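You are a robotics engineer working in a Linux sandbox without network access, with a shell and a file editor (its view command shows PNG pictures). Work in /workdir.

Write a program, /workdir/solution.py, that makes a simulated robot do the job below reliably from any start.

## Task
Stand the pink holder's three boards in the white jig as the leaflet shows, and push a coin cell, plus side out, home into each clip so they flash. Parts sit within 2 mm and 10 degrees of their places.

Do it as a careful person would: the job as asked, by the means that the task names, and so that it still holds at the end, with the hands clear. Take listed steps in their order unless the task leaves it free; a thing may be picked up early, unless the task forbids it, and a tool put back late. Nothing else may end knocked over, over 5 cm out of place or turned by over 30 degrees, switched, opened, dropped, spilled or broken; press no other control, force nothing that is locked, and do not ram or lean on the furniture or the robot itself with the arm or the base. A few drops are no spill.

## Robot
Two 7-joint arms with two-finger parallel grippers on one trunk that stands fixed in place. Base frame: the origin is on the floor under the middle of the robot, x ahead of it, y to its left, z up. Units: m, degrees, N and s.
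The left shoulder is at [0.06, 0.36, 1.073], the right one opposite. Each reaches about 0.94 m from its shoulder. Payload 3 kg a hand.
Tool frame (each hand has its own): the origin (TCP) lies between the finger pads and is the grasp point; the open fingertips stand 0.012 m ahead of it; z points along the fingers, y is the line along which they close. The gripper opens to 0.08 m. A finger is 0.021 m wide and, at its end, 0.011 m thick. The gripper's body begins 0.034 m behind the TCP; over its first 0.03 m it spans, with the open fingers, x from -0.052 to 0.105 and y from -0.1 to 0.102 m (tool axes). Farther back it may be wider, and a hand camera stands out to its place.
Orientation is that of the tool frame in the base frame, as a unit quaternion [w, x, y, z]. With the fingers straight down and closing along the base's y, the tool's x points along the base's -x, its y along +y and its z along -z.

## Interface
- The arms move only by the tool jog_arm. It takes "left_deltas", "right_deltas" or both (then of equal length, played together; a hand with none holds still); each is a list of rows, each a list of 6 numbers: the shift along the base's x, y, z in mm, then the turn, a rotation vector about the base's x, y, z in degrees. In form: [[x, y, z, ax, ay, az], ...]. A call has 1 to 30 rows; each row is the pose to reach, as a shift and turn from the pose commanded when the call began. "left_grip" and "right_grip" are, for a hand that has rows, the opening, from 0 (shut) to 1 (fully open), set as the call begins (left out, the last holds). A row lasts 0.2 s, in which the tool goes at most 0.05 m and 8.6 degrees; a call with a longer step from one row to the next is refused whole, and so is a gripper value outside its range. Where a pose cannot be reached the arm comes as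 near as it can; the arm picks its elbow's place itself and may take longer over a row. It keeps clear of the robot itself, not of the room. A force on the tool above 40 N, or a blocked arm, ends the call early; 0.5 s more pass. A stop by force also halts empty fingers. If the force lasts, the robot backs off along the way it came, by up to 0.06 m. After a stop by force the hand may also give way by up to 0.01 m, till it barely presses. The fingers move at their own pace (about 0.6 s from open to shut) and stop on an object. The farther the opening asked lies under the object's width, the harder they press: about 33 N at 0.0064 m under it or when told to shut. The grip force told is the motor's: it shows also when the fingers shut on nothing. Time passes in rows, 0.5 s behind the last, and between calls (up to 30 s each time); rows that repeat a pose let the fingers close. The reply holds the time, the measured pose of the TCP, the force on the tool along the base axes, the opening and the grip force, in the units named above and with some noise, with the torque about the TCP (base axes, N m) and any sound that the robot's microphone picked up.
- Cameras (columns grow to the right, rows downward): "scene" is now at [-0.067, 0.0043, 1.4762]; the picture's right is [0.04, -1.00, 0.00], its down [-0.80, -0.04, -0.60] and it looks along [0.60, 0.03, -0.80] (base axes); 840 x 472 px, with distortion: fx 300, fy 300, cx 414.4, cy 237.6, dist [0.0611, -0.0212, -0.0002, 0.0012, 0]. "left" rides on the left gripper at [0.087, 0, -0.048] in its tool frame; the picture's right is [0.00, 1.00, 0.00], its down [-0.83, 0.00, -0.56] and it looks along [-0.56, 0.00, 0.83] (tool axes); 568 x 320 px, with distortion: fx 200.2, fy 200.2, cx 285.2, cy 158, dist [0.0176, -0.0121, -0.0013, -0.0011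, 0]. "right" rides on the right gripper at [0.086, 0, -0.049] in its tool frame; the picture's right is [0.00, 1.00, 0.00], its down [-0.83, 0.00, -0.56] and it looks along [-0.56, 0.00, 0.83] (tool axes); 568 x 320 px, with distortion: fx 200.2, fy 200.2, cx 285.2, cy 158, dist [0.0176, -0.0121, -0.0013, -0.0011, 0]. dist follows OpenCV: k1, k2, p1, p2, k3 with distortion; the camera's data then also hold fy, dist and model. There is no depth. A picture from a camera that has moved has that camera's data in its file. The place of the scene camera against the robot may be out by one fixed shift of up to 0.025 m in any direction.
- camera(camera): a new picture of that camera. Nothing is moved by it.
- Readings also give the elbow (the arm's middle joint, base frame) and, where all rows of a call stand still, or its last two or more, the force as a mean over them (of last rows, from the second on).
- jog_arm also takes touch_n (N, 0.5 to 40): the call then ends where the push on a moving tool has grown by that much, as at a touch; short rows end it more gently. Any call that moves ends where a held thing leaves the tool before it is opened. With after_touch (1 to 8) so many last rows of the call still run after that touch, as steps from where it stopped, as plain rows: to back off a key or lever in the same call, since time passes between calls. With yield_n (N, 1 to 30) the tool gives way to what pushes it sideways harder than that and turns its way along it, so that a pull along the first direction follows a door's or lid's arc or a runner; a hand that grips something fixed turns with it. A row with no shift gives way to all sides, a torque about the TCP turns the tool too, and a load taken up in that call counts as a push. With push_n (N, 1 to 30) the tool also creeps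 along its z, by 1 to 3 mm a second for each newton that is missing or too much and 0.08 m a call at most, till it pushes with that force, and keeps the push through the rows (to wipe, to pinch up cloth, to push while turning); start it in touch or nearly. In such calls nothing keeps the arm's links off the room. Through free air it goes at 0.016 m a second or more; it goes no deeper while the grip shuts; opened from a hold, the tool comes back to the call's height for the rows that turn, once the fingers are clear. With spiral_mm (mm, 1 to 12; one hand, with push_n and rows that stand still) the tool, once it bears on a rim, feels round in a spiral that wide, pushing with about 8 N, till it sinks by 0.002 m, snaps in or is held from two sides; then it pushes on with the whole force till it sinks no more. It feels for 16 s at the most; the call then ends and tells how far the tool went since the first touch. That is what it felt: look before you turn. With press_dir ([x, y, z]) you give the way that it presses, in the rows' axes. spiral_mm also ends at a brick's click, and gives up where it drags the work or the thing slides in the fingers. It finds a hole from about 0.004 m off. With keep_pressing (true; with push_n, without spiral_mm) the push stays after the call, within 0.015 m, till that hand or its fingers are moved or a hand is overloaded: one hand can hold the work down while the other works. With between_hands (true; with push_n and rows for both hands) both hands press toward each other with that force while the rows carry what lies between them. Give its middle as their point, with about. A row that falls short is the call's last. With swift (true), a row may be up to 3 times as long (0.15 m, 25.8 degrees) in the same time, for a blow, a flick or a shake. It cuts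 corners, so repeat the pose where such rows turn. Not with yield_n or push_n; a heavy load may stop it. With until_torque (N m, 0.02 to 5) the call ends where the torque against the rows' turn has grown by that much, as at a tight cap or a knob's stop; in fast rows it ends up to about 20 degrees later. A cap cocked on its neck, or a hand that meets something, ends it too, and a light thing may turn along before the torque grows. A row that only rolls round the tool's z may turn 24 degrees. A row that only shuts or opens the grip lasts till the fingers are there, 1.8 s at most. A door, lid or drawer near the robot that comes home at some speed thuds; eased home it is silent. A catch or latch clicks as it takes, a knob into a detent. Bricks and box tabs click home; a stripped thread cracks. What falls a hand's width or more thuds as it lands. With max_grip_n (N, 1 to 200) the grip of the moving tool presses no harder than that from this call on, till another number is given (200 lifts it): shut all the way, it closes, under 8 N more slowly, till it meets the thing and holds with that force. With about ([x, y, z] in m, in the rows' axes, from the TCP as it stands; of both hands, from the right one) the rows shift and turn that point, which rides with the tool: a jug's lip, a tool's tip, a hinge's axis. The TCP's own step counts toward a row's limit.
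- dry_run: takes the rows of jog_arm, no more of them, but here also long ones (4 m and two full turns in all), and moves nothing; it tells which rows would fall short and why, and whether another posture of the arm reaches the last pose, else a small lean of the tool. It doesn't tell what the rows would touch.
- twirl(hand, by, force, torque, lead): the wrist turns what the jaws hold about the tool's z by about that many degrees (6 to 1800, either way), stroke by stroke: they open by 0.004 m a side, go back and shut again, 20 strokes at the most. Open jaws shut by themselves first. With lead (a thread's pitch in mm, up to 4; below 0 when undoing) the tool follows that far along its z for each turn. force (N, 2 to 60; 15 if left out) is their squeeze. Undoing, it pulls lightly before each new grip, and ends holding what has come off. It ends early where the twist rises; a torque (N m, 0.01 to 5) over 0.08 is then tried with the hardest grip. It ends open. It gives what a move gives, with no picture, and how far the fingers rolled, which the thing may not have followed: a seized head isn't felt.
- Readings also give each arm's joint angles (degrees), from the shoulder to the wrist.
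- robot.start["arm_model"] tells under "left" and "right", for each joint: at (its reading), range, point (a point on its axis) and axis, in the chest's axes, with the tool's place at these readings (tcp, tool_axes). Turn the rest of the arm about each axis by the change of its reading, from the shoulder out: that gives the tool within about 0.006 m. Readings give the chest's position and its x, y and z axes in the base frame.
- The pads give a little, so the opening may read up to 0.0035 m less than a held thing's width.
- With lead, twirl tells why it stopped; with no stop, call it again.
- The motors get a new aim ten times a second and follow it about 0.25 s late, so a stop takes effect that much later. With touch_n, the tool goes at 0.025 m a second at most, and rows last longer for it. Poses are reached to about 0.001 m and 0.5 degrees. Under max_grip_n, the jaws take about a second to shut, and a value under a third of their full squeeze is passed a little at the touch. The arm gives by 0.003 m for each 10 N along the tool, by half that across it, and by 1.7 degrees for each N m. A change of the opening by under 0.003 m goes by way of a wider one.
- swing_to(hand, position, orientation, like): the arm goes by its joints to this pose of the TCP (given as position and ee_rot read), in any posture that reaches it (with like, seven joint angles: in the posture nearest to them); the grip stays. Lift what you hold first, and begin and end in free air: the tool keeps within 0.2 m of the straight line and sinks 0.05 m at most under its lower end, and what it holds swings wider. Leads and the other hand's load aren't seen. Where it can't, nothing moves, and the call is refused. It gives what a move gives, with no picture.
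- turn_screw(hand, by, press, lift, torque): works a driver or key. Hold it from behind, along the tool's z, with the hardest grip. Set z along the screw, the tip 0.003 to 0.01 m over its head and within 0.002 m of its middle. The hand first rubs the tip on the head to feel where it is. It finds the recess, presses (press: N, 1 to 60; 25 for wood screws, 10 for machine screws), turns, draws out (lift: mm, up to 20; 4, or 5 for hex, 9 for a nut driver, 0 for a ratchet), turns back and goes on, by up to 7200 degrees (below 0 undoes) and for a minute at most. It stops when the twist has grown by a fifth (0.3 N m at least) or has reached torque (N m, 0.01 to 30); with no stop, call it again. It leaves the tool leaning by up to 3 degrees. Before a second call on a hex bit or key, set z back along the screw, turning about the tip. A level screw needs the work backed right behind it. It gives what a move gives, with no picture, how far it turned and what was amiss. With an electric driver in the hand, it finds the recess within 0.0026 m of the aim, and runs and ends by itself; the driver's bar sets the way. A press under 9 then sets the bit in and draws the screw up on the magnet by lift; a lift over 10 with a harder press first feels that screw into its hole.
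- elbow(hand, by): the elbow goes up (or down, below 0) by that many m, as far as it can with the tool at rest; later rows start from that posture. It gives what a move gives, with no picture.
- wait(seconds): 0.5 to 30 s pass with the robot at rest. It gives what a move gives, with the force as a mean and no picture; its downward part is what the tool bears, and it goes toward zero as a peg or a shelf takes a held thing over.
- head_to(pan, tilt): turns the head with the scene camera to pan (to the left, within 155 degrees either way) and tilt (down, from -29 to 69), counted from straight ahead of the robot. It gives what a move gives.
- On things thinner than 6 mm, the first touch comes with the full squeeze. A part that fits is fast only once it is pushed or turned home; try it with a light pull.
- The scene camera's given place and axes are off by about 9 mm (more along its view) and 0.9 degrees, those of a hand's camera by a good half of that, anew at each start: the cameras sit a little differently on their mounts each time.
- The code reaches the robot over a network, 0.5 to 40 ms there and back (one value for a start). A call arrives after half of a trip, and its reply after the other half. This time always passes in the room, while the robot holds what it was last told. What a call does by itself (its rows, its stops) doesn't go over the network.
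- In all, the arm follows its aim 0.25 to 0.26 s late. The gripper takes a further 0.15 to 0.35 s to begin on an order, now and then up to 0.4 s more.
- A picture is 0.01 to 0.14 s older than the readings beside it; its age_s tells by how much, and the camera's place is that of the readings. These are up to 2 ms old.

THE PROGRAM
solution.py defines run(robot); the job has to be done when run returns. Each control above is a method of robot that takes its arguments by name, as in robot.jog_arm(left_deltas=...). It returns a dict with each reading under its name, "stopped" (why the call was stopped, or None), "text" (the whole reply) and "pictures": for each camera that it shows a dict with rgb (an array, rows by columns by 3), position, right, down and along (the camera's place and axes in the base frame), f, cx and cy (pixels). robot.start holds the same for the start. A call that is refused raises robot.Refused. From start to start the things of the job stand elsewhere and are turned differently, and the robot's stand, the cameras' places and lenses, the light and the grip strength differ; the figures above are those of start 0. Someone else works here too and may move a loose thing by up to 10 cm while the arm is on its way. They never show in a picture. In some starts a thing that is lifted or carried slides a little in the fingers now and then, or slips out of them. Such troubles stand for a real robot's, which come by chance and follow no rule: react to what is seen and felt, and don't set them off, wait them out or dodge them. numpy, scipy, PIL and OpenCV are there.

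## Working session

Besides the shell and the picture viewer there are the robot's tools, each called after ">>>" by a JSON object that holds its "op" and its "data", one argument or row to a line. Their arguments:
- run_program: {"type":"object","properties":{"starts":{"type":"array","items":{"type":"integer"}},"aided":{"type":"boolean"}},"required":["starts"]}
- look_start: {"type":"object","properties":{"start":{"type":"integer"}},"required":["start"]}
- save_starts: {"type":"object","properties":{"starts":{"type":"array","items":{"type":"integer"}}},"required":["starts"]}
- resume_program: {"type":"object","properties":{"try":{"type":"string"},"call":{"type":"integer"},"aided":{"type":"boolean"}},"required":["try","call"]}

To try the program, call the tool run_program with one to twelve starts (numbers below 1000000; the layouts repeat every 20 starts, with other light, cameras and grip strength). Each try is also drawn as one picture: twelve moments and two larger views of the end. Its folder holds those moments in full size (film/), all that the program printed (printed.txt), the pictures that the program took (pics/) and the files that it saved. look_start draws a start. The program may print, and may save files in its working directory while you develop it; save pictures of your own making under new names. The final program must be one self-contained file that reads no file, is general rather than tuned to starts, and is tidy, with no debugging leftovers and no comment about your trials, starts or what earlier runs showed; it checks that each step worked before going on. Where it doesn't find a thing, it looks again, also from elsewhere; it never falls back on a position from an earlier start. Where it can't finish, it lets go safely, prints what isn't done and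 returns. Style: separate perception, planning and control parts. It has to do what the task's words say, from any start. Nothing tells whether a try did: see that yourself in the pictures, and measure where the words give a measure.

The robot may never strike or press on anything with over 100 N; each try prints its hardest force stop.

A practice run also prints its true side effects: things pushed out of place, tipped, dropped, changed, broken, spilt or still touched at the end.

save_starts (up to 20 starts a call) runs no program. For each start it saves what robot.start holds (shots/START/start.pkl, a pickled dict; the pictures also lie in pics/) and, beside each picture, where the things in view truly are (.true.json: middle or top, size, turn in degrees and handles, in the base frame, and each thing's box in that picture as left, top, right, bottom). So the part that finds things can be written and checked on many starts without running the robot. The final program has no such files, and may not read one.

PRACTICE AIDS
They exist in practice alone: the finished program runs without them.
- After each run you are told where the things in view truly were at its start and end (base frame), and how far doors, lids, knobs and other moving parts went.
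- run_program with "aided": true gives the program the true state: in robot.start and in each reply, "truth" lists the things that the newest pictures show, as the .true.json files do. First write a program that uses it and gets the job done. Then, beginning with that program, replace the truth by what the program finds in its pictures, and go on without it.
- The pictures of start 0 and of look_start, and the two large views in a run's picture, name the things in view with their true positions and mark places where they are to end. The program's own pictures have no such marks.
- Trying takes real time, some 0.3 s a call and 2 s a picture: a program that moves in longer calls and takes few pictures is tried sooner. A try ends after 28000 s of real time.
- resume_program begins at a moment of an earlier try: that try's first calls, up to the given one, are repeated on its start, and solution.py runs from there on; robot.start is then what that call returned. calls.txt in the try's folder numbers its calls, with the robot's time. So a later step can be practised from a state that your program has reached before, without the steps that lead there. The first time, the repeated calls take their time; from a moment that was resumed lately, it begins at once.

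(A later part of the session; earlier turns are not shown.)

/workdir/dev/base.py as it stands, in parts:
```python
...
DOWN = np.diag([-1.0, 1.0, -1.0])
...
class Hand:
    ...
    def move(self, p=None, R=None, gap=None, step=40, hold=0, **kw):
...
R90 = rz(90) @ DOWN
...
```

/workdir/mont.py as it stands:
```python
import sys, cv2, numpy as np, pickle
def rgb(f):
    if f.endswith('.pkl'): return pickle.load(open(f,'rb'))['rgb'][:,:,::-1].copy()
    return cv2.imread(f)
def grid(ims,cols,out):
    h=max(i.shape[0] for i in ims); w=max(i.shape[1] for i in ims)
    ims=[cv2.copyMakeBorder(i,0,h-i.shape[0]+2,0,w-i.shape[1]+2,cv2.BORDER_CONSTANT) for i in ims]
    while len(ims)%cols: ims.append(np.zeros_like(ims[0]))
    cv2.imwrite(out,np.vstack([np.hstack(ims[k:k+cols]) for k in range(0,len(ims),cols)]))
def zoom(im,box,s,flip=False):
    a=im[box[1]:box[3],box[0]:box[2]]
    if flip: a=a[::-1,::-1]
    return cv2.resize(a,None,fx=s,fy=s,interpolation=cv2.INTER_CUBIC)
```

```bash
cd /workdir; head -52 runs/044_start4/printed.txt | cut -c1-220; echo; head -48 runs/044_start8/printed.txt | cut -c1-200
```

```text
holder 360 65
view 0 [-1.7 -2.3 -0.2  0.   0.   0. ] [23.8, 13.4, 26.2, 125.5, -8.7, 42.8, 55.8]
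view 1 [-1.   0.5 -0.1  0.   0.   0. ] [26.5, 23.2, 22.5, 124.9, -15.4, 34.5, 60.1]
view 2 [-2.  -0.6  0.1  0.2 -0.2 -0.2] [16.9, 30.6, 31.0, 115.5, 3.4, 55.0, 44.4]
view 3 [-0.4 -0.3  0.2  0.3  0.   0.2] [50.9, 18.2, 1.2, 133.6, -60.0, 22.8, 106.9]
view 4 [ 0.2  0.3 -0.1 -0.1  0.2 -0. ] [98.1, 34.5, -45.2, 118.9, 37.2, 41.8, 118.8]
view 5 [-1.2  0.   0.6  0.  -0.1 -0.1] [70.2, 21.5, -15.9, 128.8, 57.9, 20.9, 3.3]
view 6 [-1.6 -1.1 -0.1 -0.  -0.   0. ] [91.8, 30.1, -40.9, 118.6, 7.0, 55.8, 47.0]
view 7 [-0.6  1.2 -0.8 -0.   0.2 -0.1] [66.0, 17.7, -16.9, 133.8, 10.4, 29.8, -49.1]
view 8 [-0.2 -0.7 -1.  -0.1 -0.1  0.1] [55.1, 18.5, -2.7, 130.3, 1.3, 31.3, -128.5]
   b0grip in hand [-0.1  0.  12.4] 0.0 89 21 gap 5.0 err [ 0.1  0.  -0.1 -0.  -0.1 -0.1]
   b0lift in hand [-0.1  0.2 11.9] 0.0 89 21 gap 5.0 err [ 0.1 -0.8  0.9 -0.  -0.1 -0.1]
   b0over in hand [ 0.2  0.4 11.7] -90.0 94 22 gap 5.0 err [ 0.2 -1.   0.6 -0.  -0.  -0. ]
   !! ["stopped in row 3 (right hand): the force on the tool changed by as much as was asked; the commanded pose now lies on the row's line, as far along as the tool got"]
   down [ 0.3 13.2  0.1] [-0.3  0.1 -0.1]
   board [('b', [0.2, -0.1, 1.8], 95)]
   b1grip in hand [-0.7  0.4 11.6] 180.0 88 21 gap 5.0 err [-0.7 -0.4  0.1  0.2  0.2 -0.1]
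   b1lift in hand [-0.6 -0.1 11.9] 180.0 88 21 gap 5.0 err [ 0.4 -0.9 -0.1  0.2  0.2 -0.2]
   b1over in hand [-0.3 -0.2 12.4] -90.0 94 21 gap 5.0 err [ 1.5 -0.3 -0.8 -0.1 -0.1 -0.2]
   !! ["stopped in row 3 (right hand): the force on the tool changed by as much as was asked; the commanded pose now lies on the row's line, as far along as the tool got"]
   down [ 0.7 11.6  0.2] [ 0.6  0.2 -0.3]
   board [('b', [0.0, -0.1, 1.8], 95)]
   b2grip in hand [-0.3 -0.2 12.3] 0.0 90 21 gap 5.1 err [ 0.3 -0.2 -0.2 -0.  -0.2  0.4]
   b2lift in hand [-0.7 -0.2 12.2] 0.0 90 21 gap 5.1 err [-0.3 -0.2  1.2 -0.  -0.2  0.4]
   b2over in hand [ 0.   0.1 11.5] -90.0 95 22 gap 5.1 err [ 0.9  0.2 -1.6  0.1 -0.1  0.1]
   !! ["stopped in row 5 (right hand): the force on the tool changed by as much as was asked; the commanded pose now lies on the row's line, as far along as the tool got"]
   down [-1.8  9.  -0.8] [-0.9  0.6  0.3]
   board [('b', [-0.2, -0.1, 1.8], 95)]
   c0grip in hand [-0.1 -0.6 17.2] -90.0 92 20 gap 1.7 err [-0.6 -0.1  0.2 -0.2  0.2  0.2]
   c0lift in hand [ 0.1  0.  17.4] -90.0 91 20 gap 1.7 err [ 0.1 -0.8  0.4 -0.2  0.2  0.2]
   c0over in hand [ 0.5 -0.1 17.2] -90.0 96 20 gap 1.7 err [ 1.7 -2.1 -0.2 -0.2  0.5 -0.3]
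   in [14.6  0.6 -0.1] [-0.  -0.2 -0. ]
   rest [('b', [0.2, -0.1, 1.8], 95), ('c', [10.5, 0.5, 1.1], 97)]
   stroke 30.5 30.5 v 1.1 F [-2.7  5.3  1. ] [('b', [0.2, -0.1, 1.8], 95), ('c', [7.7, 1.9, 0.2], 96)]
   stroke 30.3 29.6 v 0.7 F [-1.6  6.1  0.7] [('b', [0.2, -0.1, 1.8], 95), ('c', [6.9, 1.3, 0.2], 96)]
   stroke 29.3 29.2 v 0.7 F [-1.   5.4 -1.6] [('b', [0.2, -0.1, 1.8], 95), ('c', [4.8, 0.6, 0.4], 95)]
   stroke 28.9 28.5 v 0.9 F [-0.9  6.6 -0.2] [('b', [0.2, -0.1, 1.8], 95), ('c', [3.4, 0.7, 0.5], 96)]
   stroke 27.2 26.6 v 0.8 F [-1.1  5.1 -0.6] [('b', [0.2, -0.1, 1.8], 95), ('c', [1.2, 0.1, 0.7], 95)]
   c1grip in hand [ 0.7  0.5 15.7] -90.0 89 20 gap 2.0 err [ 0.6  0.8 -1.3 -0.2  0.4  0.2]
   c1lift in hand [ 1.3 -0.2 15.4] -90.0 89 19 gap 2.0 err [ 0.9 -0.7 -1.6 -0.2  0.3  0.2]
   c1over in hand [ 0.5 -0.3 15.3] -90.0 94 19 gap 2.0 err [ 0.6 -2.  -2.1 -0.1  0.4 -0.2]
   in [14.  -0.7 -0.2] [-0.2 -0.   0.2]
   rest [('b', [0.0, -0.1, 1.8], 95), ('c', [9.6, -0.0, 1.2], 97)]
   stroke 29.9 29.8 v 0.7 F [-3.   5.6 -1.6] [('b', [0.0, -0.1, 1.8], 95), ('c', [6.1, 2.1, 0.2], 96)]
   stroke 29.3 29.5 v 0.7 F [ 0.4  7.5 -0.2] [('b', [0.0, -0.1, 1.8], 95), ('c', [5.4, 1.5, 0.3], 96)]
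   stroke 28.8 28.4 v 0.7 F [-1.6  6.2 -1.3] [('b', [0.0, -0.1, 1.8], 95), ('c', [3.2, 0.8, 0.5], 95)]
   stroke 27.0 26.8 v 1.2 F [-0.3  5.5 -1.3] [('b', [0.0, -0.1, 1.8], 95), ('c', [1.8, 0.9, 0.6], 96)]
   stroke 19.5 19.2 v 7.7 F [ 2.2 23.4  0.9] [('b', [-1.0, -0.1, 1.8], 95), ('c', [-1.1, 0.9, -0.2], 95)]
   c2grip in hand [-1.1  0.4 16.6] -90.0 89 20 gap 2.2 err [ 0.4 -1.  -0.4 -0.2  0.1  0.3]
   c2lift in hand [-1.1 -0.2 16.2] -90.0 89 20 gap 2.2 err [ 0.8  0.   0.2 -0.2  0.1  0.3]
   c2over in hand [-1.7 -0.6 16.8] -90.0 94 20 gap 2.2 err [-0.9 -1.   0.4 -0.2  0.1  0.1]
   in [13.7 -0.9  0.2] [-0.2 -0.1 -0.1]

holder 360 165
view 0 [-0.9 -0.1  0.7  0.   0.   0.1] [42.7, 24.8, 14.1, 106.9, -7.7, 49.3, 60.5]
view 1 [-2.4  0.8 -1.   0.   0.   0.1] [43.7, 32.6, 12.4, 107.1, -10.1, 41.3, 61.8]
view 2 [0.  0.1 0.3 0.  0.1 0.2] [33.7, 40.2, 21.6, 95.9, 6.6, 61.9, 48.3]
view 3 [-0.2 -0.4 -0.2 -0.2  0.2 -0. ] [66.6, 28.2, -7.2, 117.8, -41.4, 28.1, 96.6]
view 4 [ 0.2  0.5  0.3 -0.1 -0.1 -0. ] [105.2, 55.3, -56.7, 97.5, 53.5, 58.6, 119.1]
view 5 [ 0.  -0.3 -0.1  0.1 -0.2 -0.3] [92.6, 37.3, -37.0, 111.4, 66.6, 33.0, 9.2]
view 6 [ 0.6 -0.9  0.   0.1 -0.  -0.2] [101.5, 51.5, -53.4, 96.5, 28.1, 70.5, 39.8]
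view 7 [-0.6 -0.7 -0.3  0.2 -0.  -0.2] [86.1, 31.0, -31.9, 116.8, 25.6, 39.1, -52.3]
view 8 [-0.7 -0.8 -0.2 -0.1  0.2 -0.1] [72.7, 30.0, -15.3, 111.9, 12.0, 39.8, -129.7]
   b0grip in hand [-0.7  0.1 12. ] -1.0 90 21 gap 5.4 err [ 0.6  0.1 -0.5 -0.1 -0.3 -0.2]
   b0lift in hand [-0.4  0.5 11.5] -1.0 90 21 gap 5.4 err [-0.7  0.5  0.5 -0.2 -0.3 -0.2]
   b0over in hand [-0.9  0.4 11. ] -90.0 95 21 gap 5.4 err [-0.8 -0.1 -1.1  0.  -0.2 -0.1]
   !! ["stopped in row 9 (right hand): the force on the tool changed by as much as was asked; the commanded pose now lies on the row's line, as far along as the tool got"]
   down [-0.  -0.4  0.5] [-0.1  0.3 -0.3]
   board [('b', [-0.8, -0.1, 1.8], 95)]
   b1grip in hand [ 0.1  0.4 11.4] 180.0 88 21 gap 5.4 err [ 0.1 -0.4 -0.1  0.2 -0.1 -0.1]
   b1lift in hand [-0.1 -0.5 11.7] 180.0 88 21 gap 5.4 err [-0.1  0.5 -0.3  0.2 -0.1 -0. ]
   b1over in hand [ 0.6  0.4 11.8] -90.0 94 22 gap 5.4 err [ 1.2 -1.4  0.7  0.2 -0.  -0.1]
   !! ["stopped in row 9 (right hand): the force on the tool changed by as much as was asked; the commanded pose now lies on the row's line, as far along as the tool got"]
   down [-0.1  0.2  0.1] [0.2 0.5 1.3]
   board [('b', [0.0, -0.1, 1.8], 95)]
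   b2grip in hand [-1.  -0.3 11.5] 0.0 91 21 gap 5.2 err [ 1.  -0.3  0.   0.1 -0.   0.2]
   b2lift in hand [-1.2 -0.1 12.5] 0.0 90 21 gap 5.2 err [ 0.2 -1.1  0.5  0.   0.   0.1]
   b2over in hand [-1.  -0.1 12.3] -90.0 95 21 gap 5.2 err [-0.3 -0.8  0.2 -0.2  0.1  0.4]
   !! ["stopped in row 9 (right hand): the force on the tool changed by as much as was asked; the commanded pose now lies on the row's line, as far along as the tool got"]
   down [0.4 2.9 0.1] [-0.5  0.1  1. ]
   board [('b', [-0.2, -0.1, 1.8], 93)]
   c0grip in hand [ 0.8  0.4 16.7] -90.0 89 20 gap 2.2 err [ 0.4  0.8 -0.3  0.1 -0.1  0.2]
   c0lift in hand [ 0.7 -0.1 17.3] -90.0 89 19 gap 2.2 err [-0.1 -0.3  0.3  0.1 -0.1  0.2]
   c0over in hand [ 0.6 -0.4 17.1] -90.0 94 20 gap 2.2 err [ 0.3  0.8 -1.3  0.2  0.1  0.2]
   in [12.5 -0.5 -0.7] [0.6 0.4 0.3]
   rest [('b', [-0.8, -0.2, 0.8], 91), ('c', [11.0, -0.4, -0.9], 92)]
   stroke 27.8 26.6 v 0.7 F [-2.1  7.   1.7] [('b', [0.2, 0.8, 0.7], 84), ('c', [10.3, 1.7, -2.0], 85)]
   stroke 24.9 25.9 v 0.8 F [3.6 9.6 5.3] [('b', [0.2, -0.2, 0.8], 88), ('c', [9.7, 1.1, -0.9], 89)]
   stroke 24.8 26.0 v 1.1 F [2.6 8.9 4.3] [('b', [-0.8, -0.1, 1.8], 95), ('c', [9.1, 1.9, 1.1], 96)]
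   stroke 30.4 30.4 v 0.8 F [1.4 5.9 1.5] [('b', [0.2, -0.1, 1.8], 95), ('c', [7.7, 1.9, 0.2], 96)]
   stroke 29.8 29.4 v 0.8 F [2.1 6.3 0.7] [('b', [0.2, -0.1, 1.8], 95), ('c', [5.5, 1.3, 0.3], 96)]
   c1grip in hand [ 0.6 -0.  16.1] -90.0 89 20 gap 2.2 err [ 0.   0.6 -0.9  0.1  0.1 -0.2]
   c1lift in hand [ 0.2 -0.1 16.1] -90.0 89 20 gap 2.2 err [-0.1  0.2 -0.9  0.1  0.1 -0.2]
   c1over in hand [ 0.4 -0.4 16.5] -90.0 94 20 gap 2.2 err [ 0.3 -0.1  0.1  0.1  0.1 -0.1]
   in [13.2 -0.2 -0.3] [ 0.5 -0.1  0.3]
   rest [('b', [-1.0, -0.1, 1.8], 95), ('c', [10.4, 0.6, 1.1], 97)]
   stroke 30.6 30.4 v 0.8 F [3.1 9.4 1.3] [('b', [0.0, -0.1, 1.8], 95), ('c', [7.5, 2.1, 0.2], 96)]
   stroke 30.2 30.1 v 0.9 F [2.2 9.2 2.3] [('b', [0.0, -0.1, 1.8], 95), ('c', [6.8, 1.4, 0.2], 96)]
   stroke 29.9 29.5 v 0.9 F [-0.3  5.  -0.5] [('b', [0.0, -0.1, 1.8], 95), ('c', [5.4, 1.5, 0.3], 96)]
   stroke 29.3 29.2 v 0.8 F [ 0.9  5.7 -0.4] [('b', [0.0, -0.1, 1.8], 92), ('c', [4.6, 0.7, -0.6], 92)]
   stroke 28.9 28.8 v 1.0 F [1.7 6.6 2.2] [('b', [0.0, -0.1, 1.8], 95), ('c', [3.9, 0.1, 0.5], 96)]
```

View /workdir/runs/044_start4/film.png

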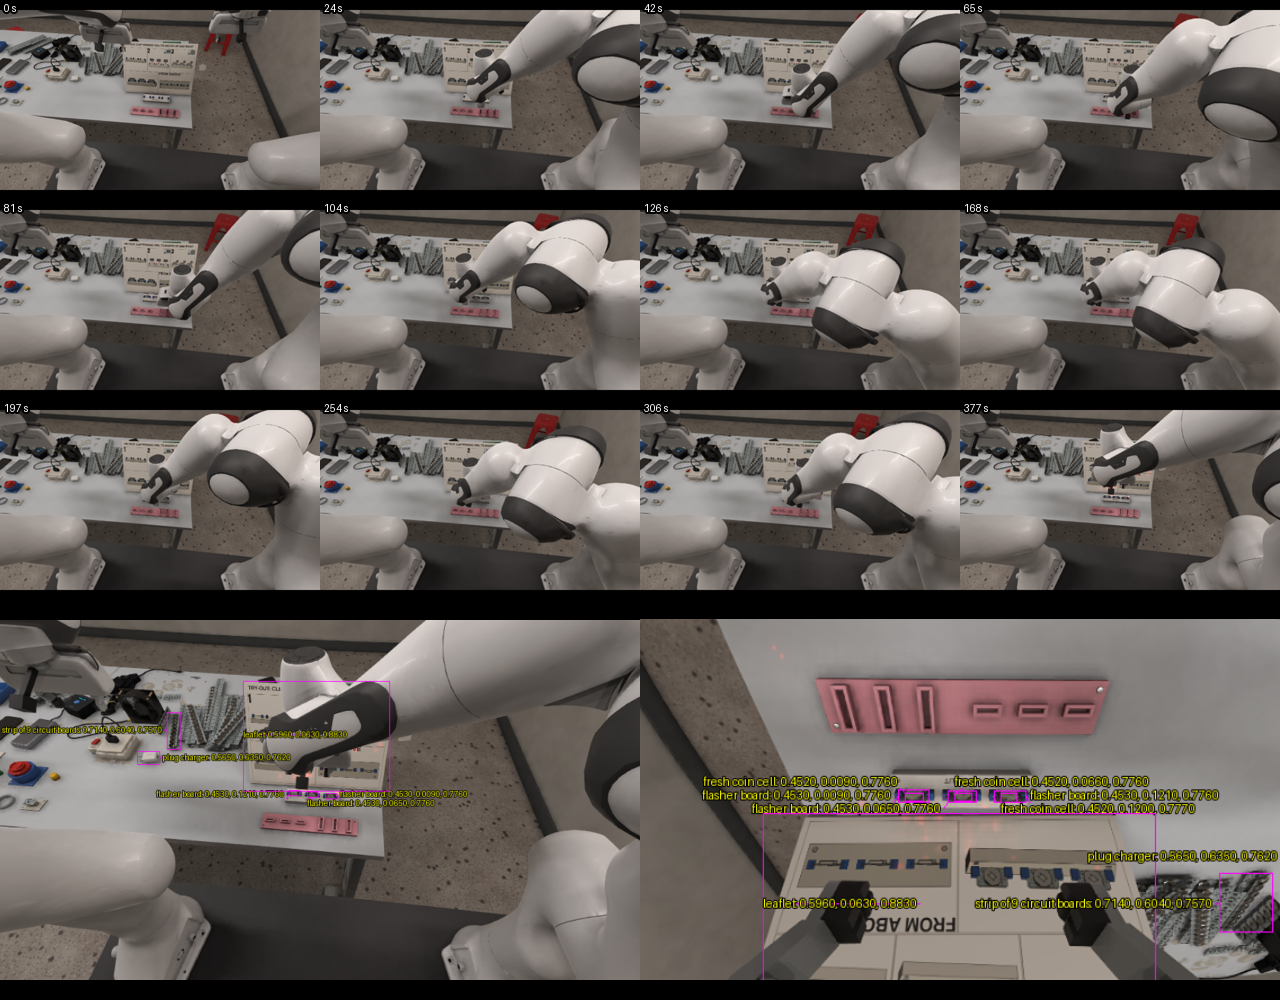

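```bash
cd /workdir; python -c "
from mont import *
ims=[cv2.resize(rgb('runs/044_start4/%s.pkl'%i)[::-1,::-1],None,fx=1.1,fy=1.1,interpolation=cv2.INTER_CUBIC) for i in ['v%d'%k for k in range(9)]+['cells','side1','b0over']]
grid(ims,3,'tmp/a.png')
"
```

```text
(no output)
```

View /workdir/tmp/a.png

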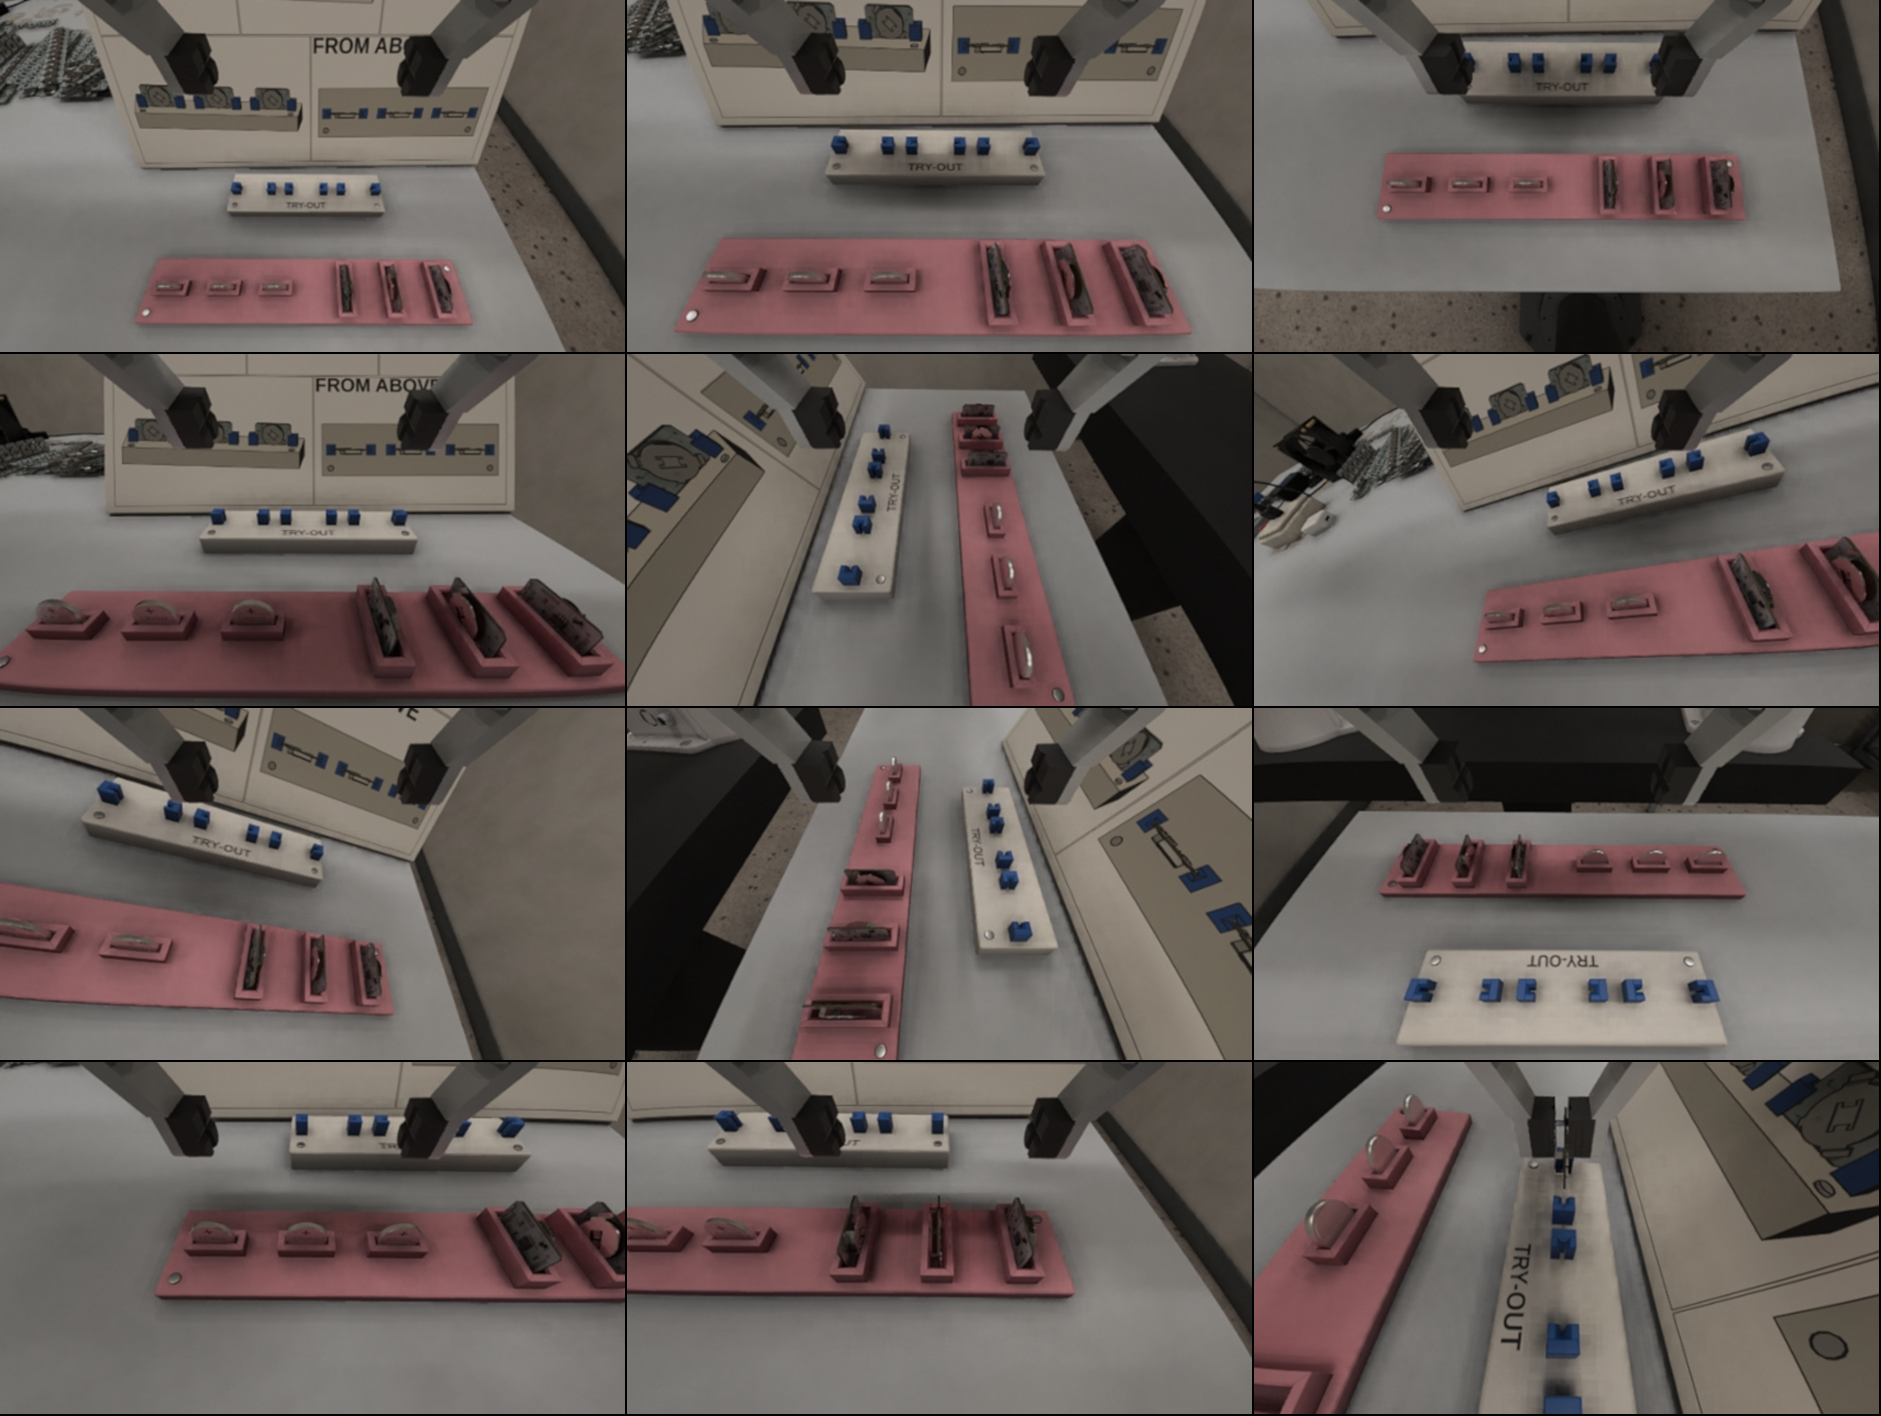

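```bash
cd /workdir; awk '/^def run/{exit} {print}' dev/base.py > dev/lib.py; cp dev/lib.py solution.py; cat >> solution.py <<'EOF'
def run(robot):
    L = Hand(robot, 'left'); A = Hand(robot, 'right')
    hx, hy = 360, 165
    L.move([420, hy + 500, 1080])
    A.move([hx + 60, hy - 60, 1030])
    rng = np.random.default_rng(0)
    for i in range(14):
        p = np.array([hx + rng.uniform(0, 90), hy + rng.uniform(-110, 110), 850])
        A.move(p + [0, 0, 20], [R90, DOWN][i // 2 % 2]); A.move(p, step=10, hold=2)
        out = [A.pos - p]
        for k in range(5):
            if i % 2: A.move(hold=2)
            else: A.move(A.p + (p - A.pos), hold=1)
            out.append(A.pos - p)
        print('hold' if i % 2 else 'corr', *out)
    for i in range(6):
        p = np.array([hx + rng.uniform(0, 90), hy + rng.uniform(-110, 110), 850])
        A.move(p + [0, 0, 20]); A.move(p, step=10, hold=2); out = [A.pos - p]
        for k in range(3):
            rows = [[a * x for x in d] + [0, 0, 0] for a, d in [(2, (1, 1, 1)), (-1.5, (1, 1, 1)), (1.5, (1, -1, -1)), (-1, (1, -1, -1)), (.5, (-1, 1, -1)), (0, (1, 1, 1))]]
            A.last = robot.jog_arm(right_deltas=rows); out.append(A.pos - p)
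        print('dith', *out)
EOF
```

```text
(no output)
```

>>> {"op": "run_program", "data": {
  "starts": [8],
  "aided": true
}}

```text
start 8: the program ran to its end; ended at 168 s after 130 calls; force stops 0; side effects: none; picture: runs/045_start8/film.png
truly, at the start (base frame, m): flasher board middle [0.36, 0.13, 0.768], turned 0.0 degrees; fresh coin cell middle [0.36, 0.28, 0.768], turned -90.0 degrees; flasher board middle [0.36, 0.091, 0.768], turned -180.0 degrees; fresh coin cell middle [0.36, 0.235, 0.768], turned -90.0 degrees; flasher board middle [0.36, 0.05, 0.768], turned 0.0 degrees; fresh coin cell middle [0.36, 0.19, 0.768], turned -90.0 degrees; leaflet middle [0.621, 0.165, 0.883], turned -90.0 degrees; strip of 11 circuit boards middle [0.744, 0.518, 0.774], turned 87.0 degrees; strip of 13 circuit boards middle [0.766, 0.483, 0.777], turned 74.0 degrees; strip of 14 circuit boards middle [0.772, 0.414, 0.753], turned -93.0 degrees
truly, at the end (base frame, m): flasher board middle [0.36, 0.13, 0.768], turned 0.0 degrees; fresh coin cell middle [0.36, 0.28, 0.768], turned -90.0 degrees; flasher board middle [0.36, 0.091, 0.768], turned -180.0 degrees; fresh coin cell middle [0.36, 0.235, 0.768], turned -90.0 degrees; flasher board middle [0.36, 0.05, 0.768], turned 0.0 degrees; fresh coin cell middle [0.36, 0.19, 0.768], turned -90.0 degrees; leaflet middle [0.621, 0.165, 0.883], turned -90.0 degrees; plug charger middle [0.565, 0.735, 0.762], turned 105.0 degrees; strip of 9 circuit boards middle [0.714, 0.705, 0.757], turned 107.0 degrees; strip of 14 circuit boards middle [0.772, 0.414, 0.753], turned -93.0 degrees
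corr [-1.3  0.3 -0.7] [-0.1  0.3  0.5] [ 0.2 -0.5  0.4] [ 1.2 -0.7 -0.4] [-0.   0.5  0.6] [ 0.3 -0.5 -0.6]
hold [0.2 0.1 0.1] [0.2 0.1 0.2] [ 0.2 -0.   0.2] [ 0.2 -0.   0.2] [0.2 0.1 0.2] [ 0.2 -0.   0.2]
corr [ 0.1 -0.1 -0.6] [ 0.1 -0.1 -0.7] [-0.2 -0.2  0.8] [-0.2 -0.2  0.7] [ 0.  -0.1 -0.5] [ 0.  -0.1 -0.4]
hold [ 0.2  0.2 -0.2] [ 0.2  0.2 -0.1] [ 0.2  0.2 -0.1] [ 0.2  0.2 -0.1] [ 0.2  0.2 -0.1] [ 0.2  0.2 -0.1]
corr [-0.7  0.6  0.2] [-0.7 -0.5  0.5] [ 0.7 -0.3 -0.8] [-0.8  0.5  0.4] [ 0.4 -0.4 -0.6] [0.2 0.8 0.4]
hold [-0.8  0.7 -0.3] [-0.8  0.7 -0.2] [-0.8  0.7 -0.2] [-0.8  0.7 -0.2] [-0.8  0.7 -0.2] [-0.8  0.7 -0.2]
corr [ 0.2 -0.7  0. ] [-0.3  0.7  0. ] [ 0.2 -0.4  0.1] [ 0.1 -0.4  0. ] [ 0.   0.6 -0.2] [ 0.1  0.6 -0.1]
hold [ 0.1 -0.3 -0.6] [ 0.1 -0.3 -0.5] [ 0.1 -0.4 -0.5] [ 0.1 -0.3 -0.5] [ 0.1 -0.3 -0.5] [ 0.1 -0.3 -0.5]
corr [-0.4 -0.1 -0.8] [ 0.6 -0.   0.1] [-0.4 -0.   0.2] [-0.4 -0.1  0.1] [ 0.6 -0.   0.1] [-0.4 -0.3  0.3]
hold [-0.6 -1.1  0.5] [-0.5 -1.1  0.6] [-0.5 -1.1  0.6] [-0.6 -1.1  0.6] [-0.6 -1.1  0.6] [-0.5 -1.1  0.6]
corr [-1.   1.1  0.1] [ 0.3 -0.2 -0.1] [ 0.2 -0.2  0. ] [ 0.2 -0.2  0. ] [ 0.2 -0.2  0. ] [-1.1  0.8  0.1]
hold [-0.7 -0.7  0.4] [-0.6 -0.7  0.5] [-0.7 -0.7  0.4] [-0.7 -0.7  0.4] [-0.6 -0.7  0.4] [-0.6 -0.7  0.4]
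corr [-1.5  0.1  0.2] [ 0.8 -0.6  0.1] [-0.1  0.5 -0.4] [ 0.2 -0.3 -0.2] [ 0.2 -0.4  0.9] [ 0.   0.5 -0.3]
hold [ 0.5  0.4 -0.1] [0.5 0.4 0. ] [ 0.5  0.4 -0.1] [ 0.5  0.4 -0.1] [ 0.5  0.4 -0.1] [ 0.5  0.4 -0.1]
dith [ 0.4 -1.  -1.1] [-0.3 -0.6 -0.5] [-0.2 -0.3 -0.9] [-0.1 -0.4  0.4]
dith [-0.3 -0.8  0.8] [-0.7 -0.5 -0.7] [-0.9  0.2  0.4] [ 0.3 -0.5 -0.2]
dith [-0.5 -0.2  0. ] [-0.5 -0.3  0.1] [-0.7 -0.3  0.2] [-0.5 -0.5 -0.2]
dith [-0.2 -0.4 -0.4] [-0.4 -0.4 -0.7] [-0.8 -0.1 -0.2] [-0.1 -0.4 -0.4]
dith [ 0.6 -0.5 -0.2] [-0.5 -0.1  0.7] [-1.  -0.5  0.4] [-0.3 -0.8 -0.3]
dith [-0.9 -0.9  0.9] [-1.2 -0.1 -0.3] [-0.3 -0.8  0.1] [-0.5  0.8 -0.2]
```

```bash
cd /workdir; python -c "
from mont import *
ims=[zoom(rgb('runs/044_start%d/end%d.pkl'%(s,i)),(130,90,440,230),2,True) for i in range(8) for s in (4,8)]
ims=[np.clip(i*1.3,0,255).astype('uint8') for i in ims]
grid(ims[:12],2,'tmp/a.png')
"
```

```text
(no output)
```

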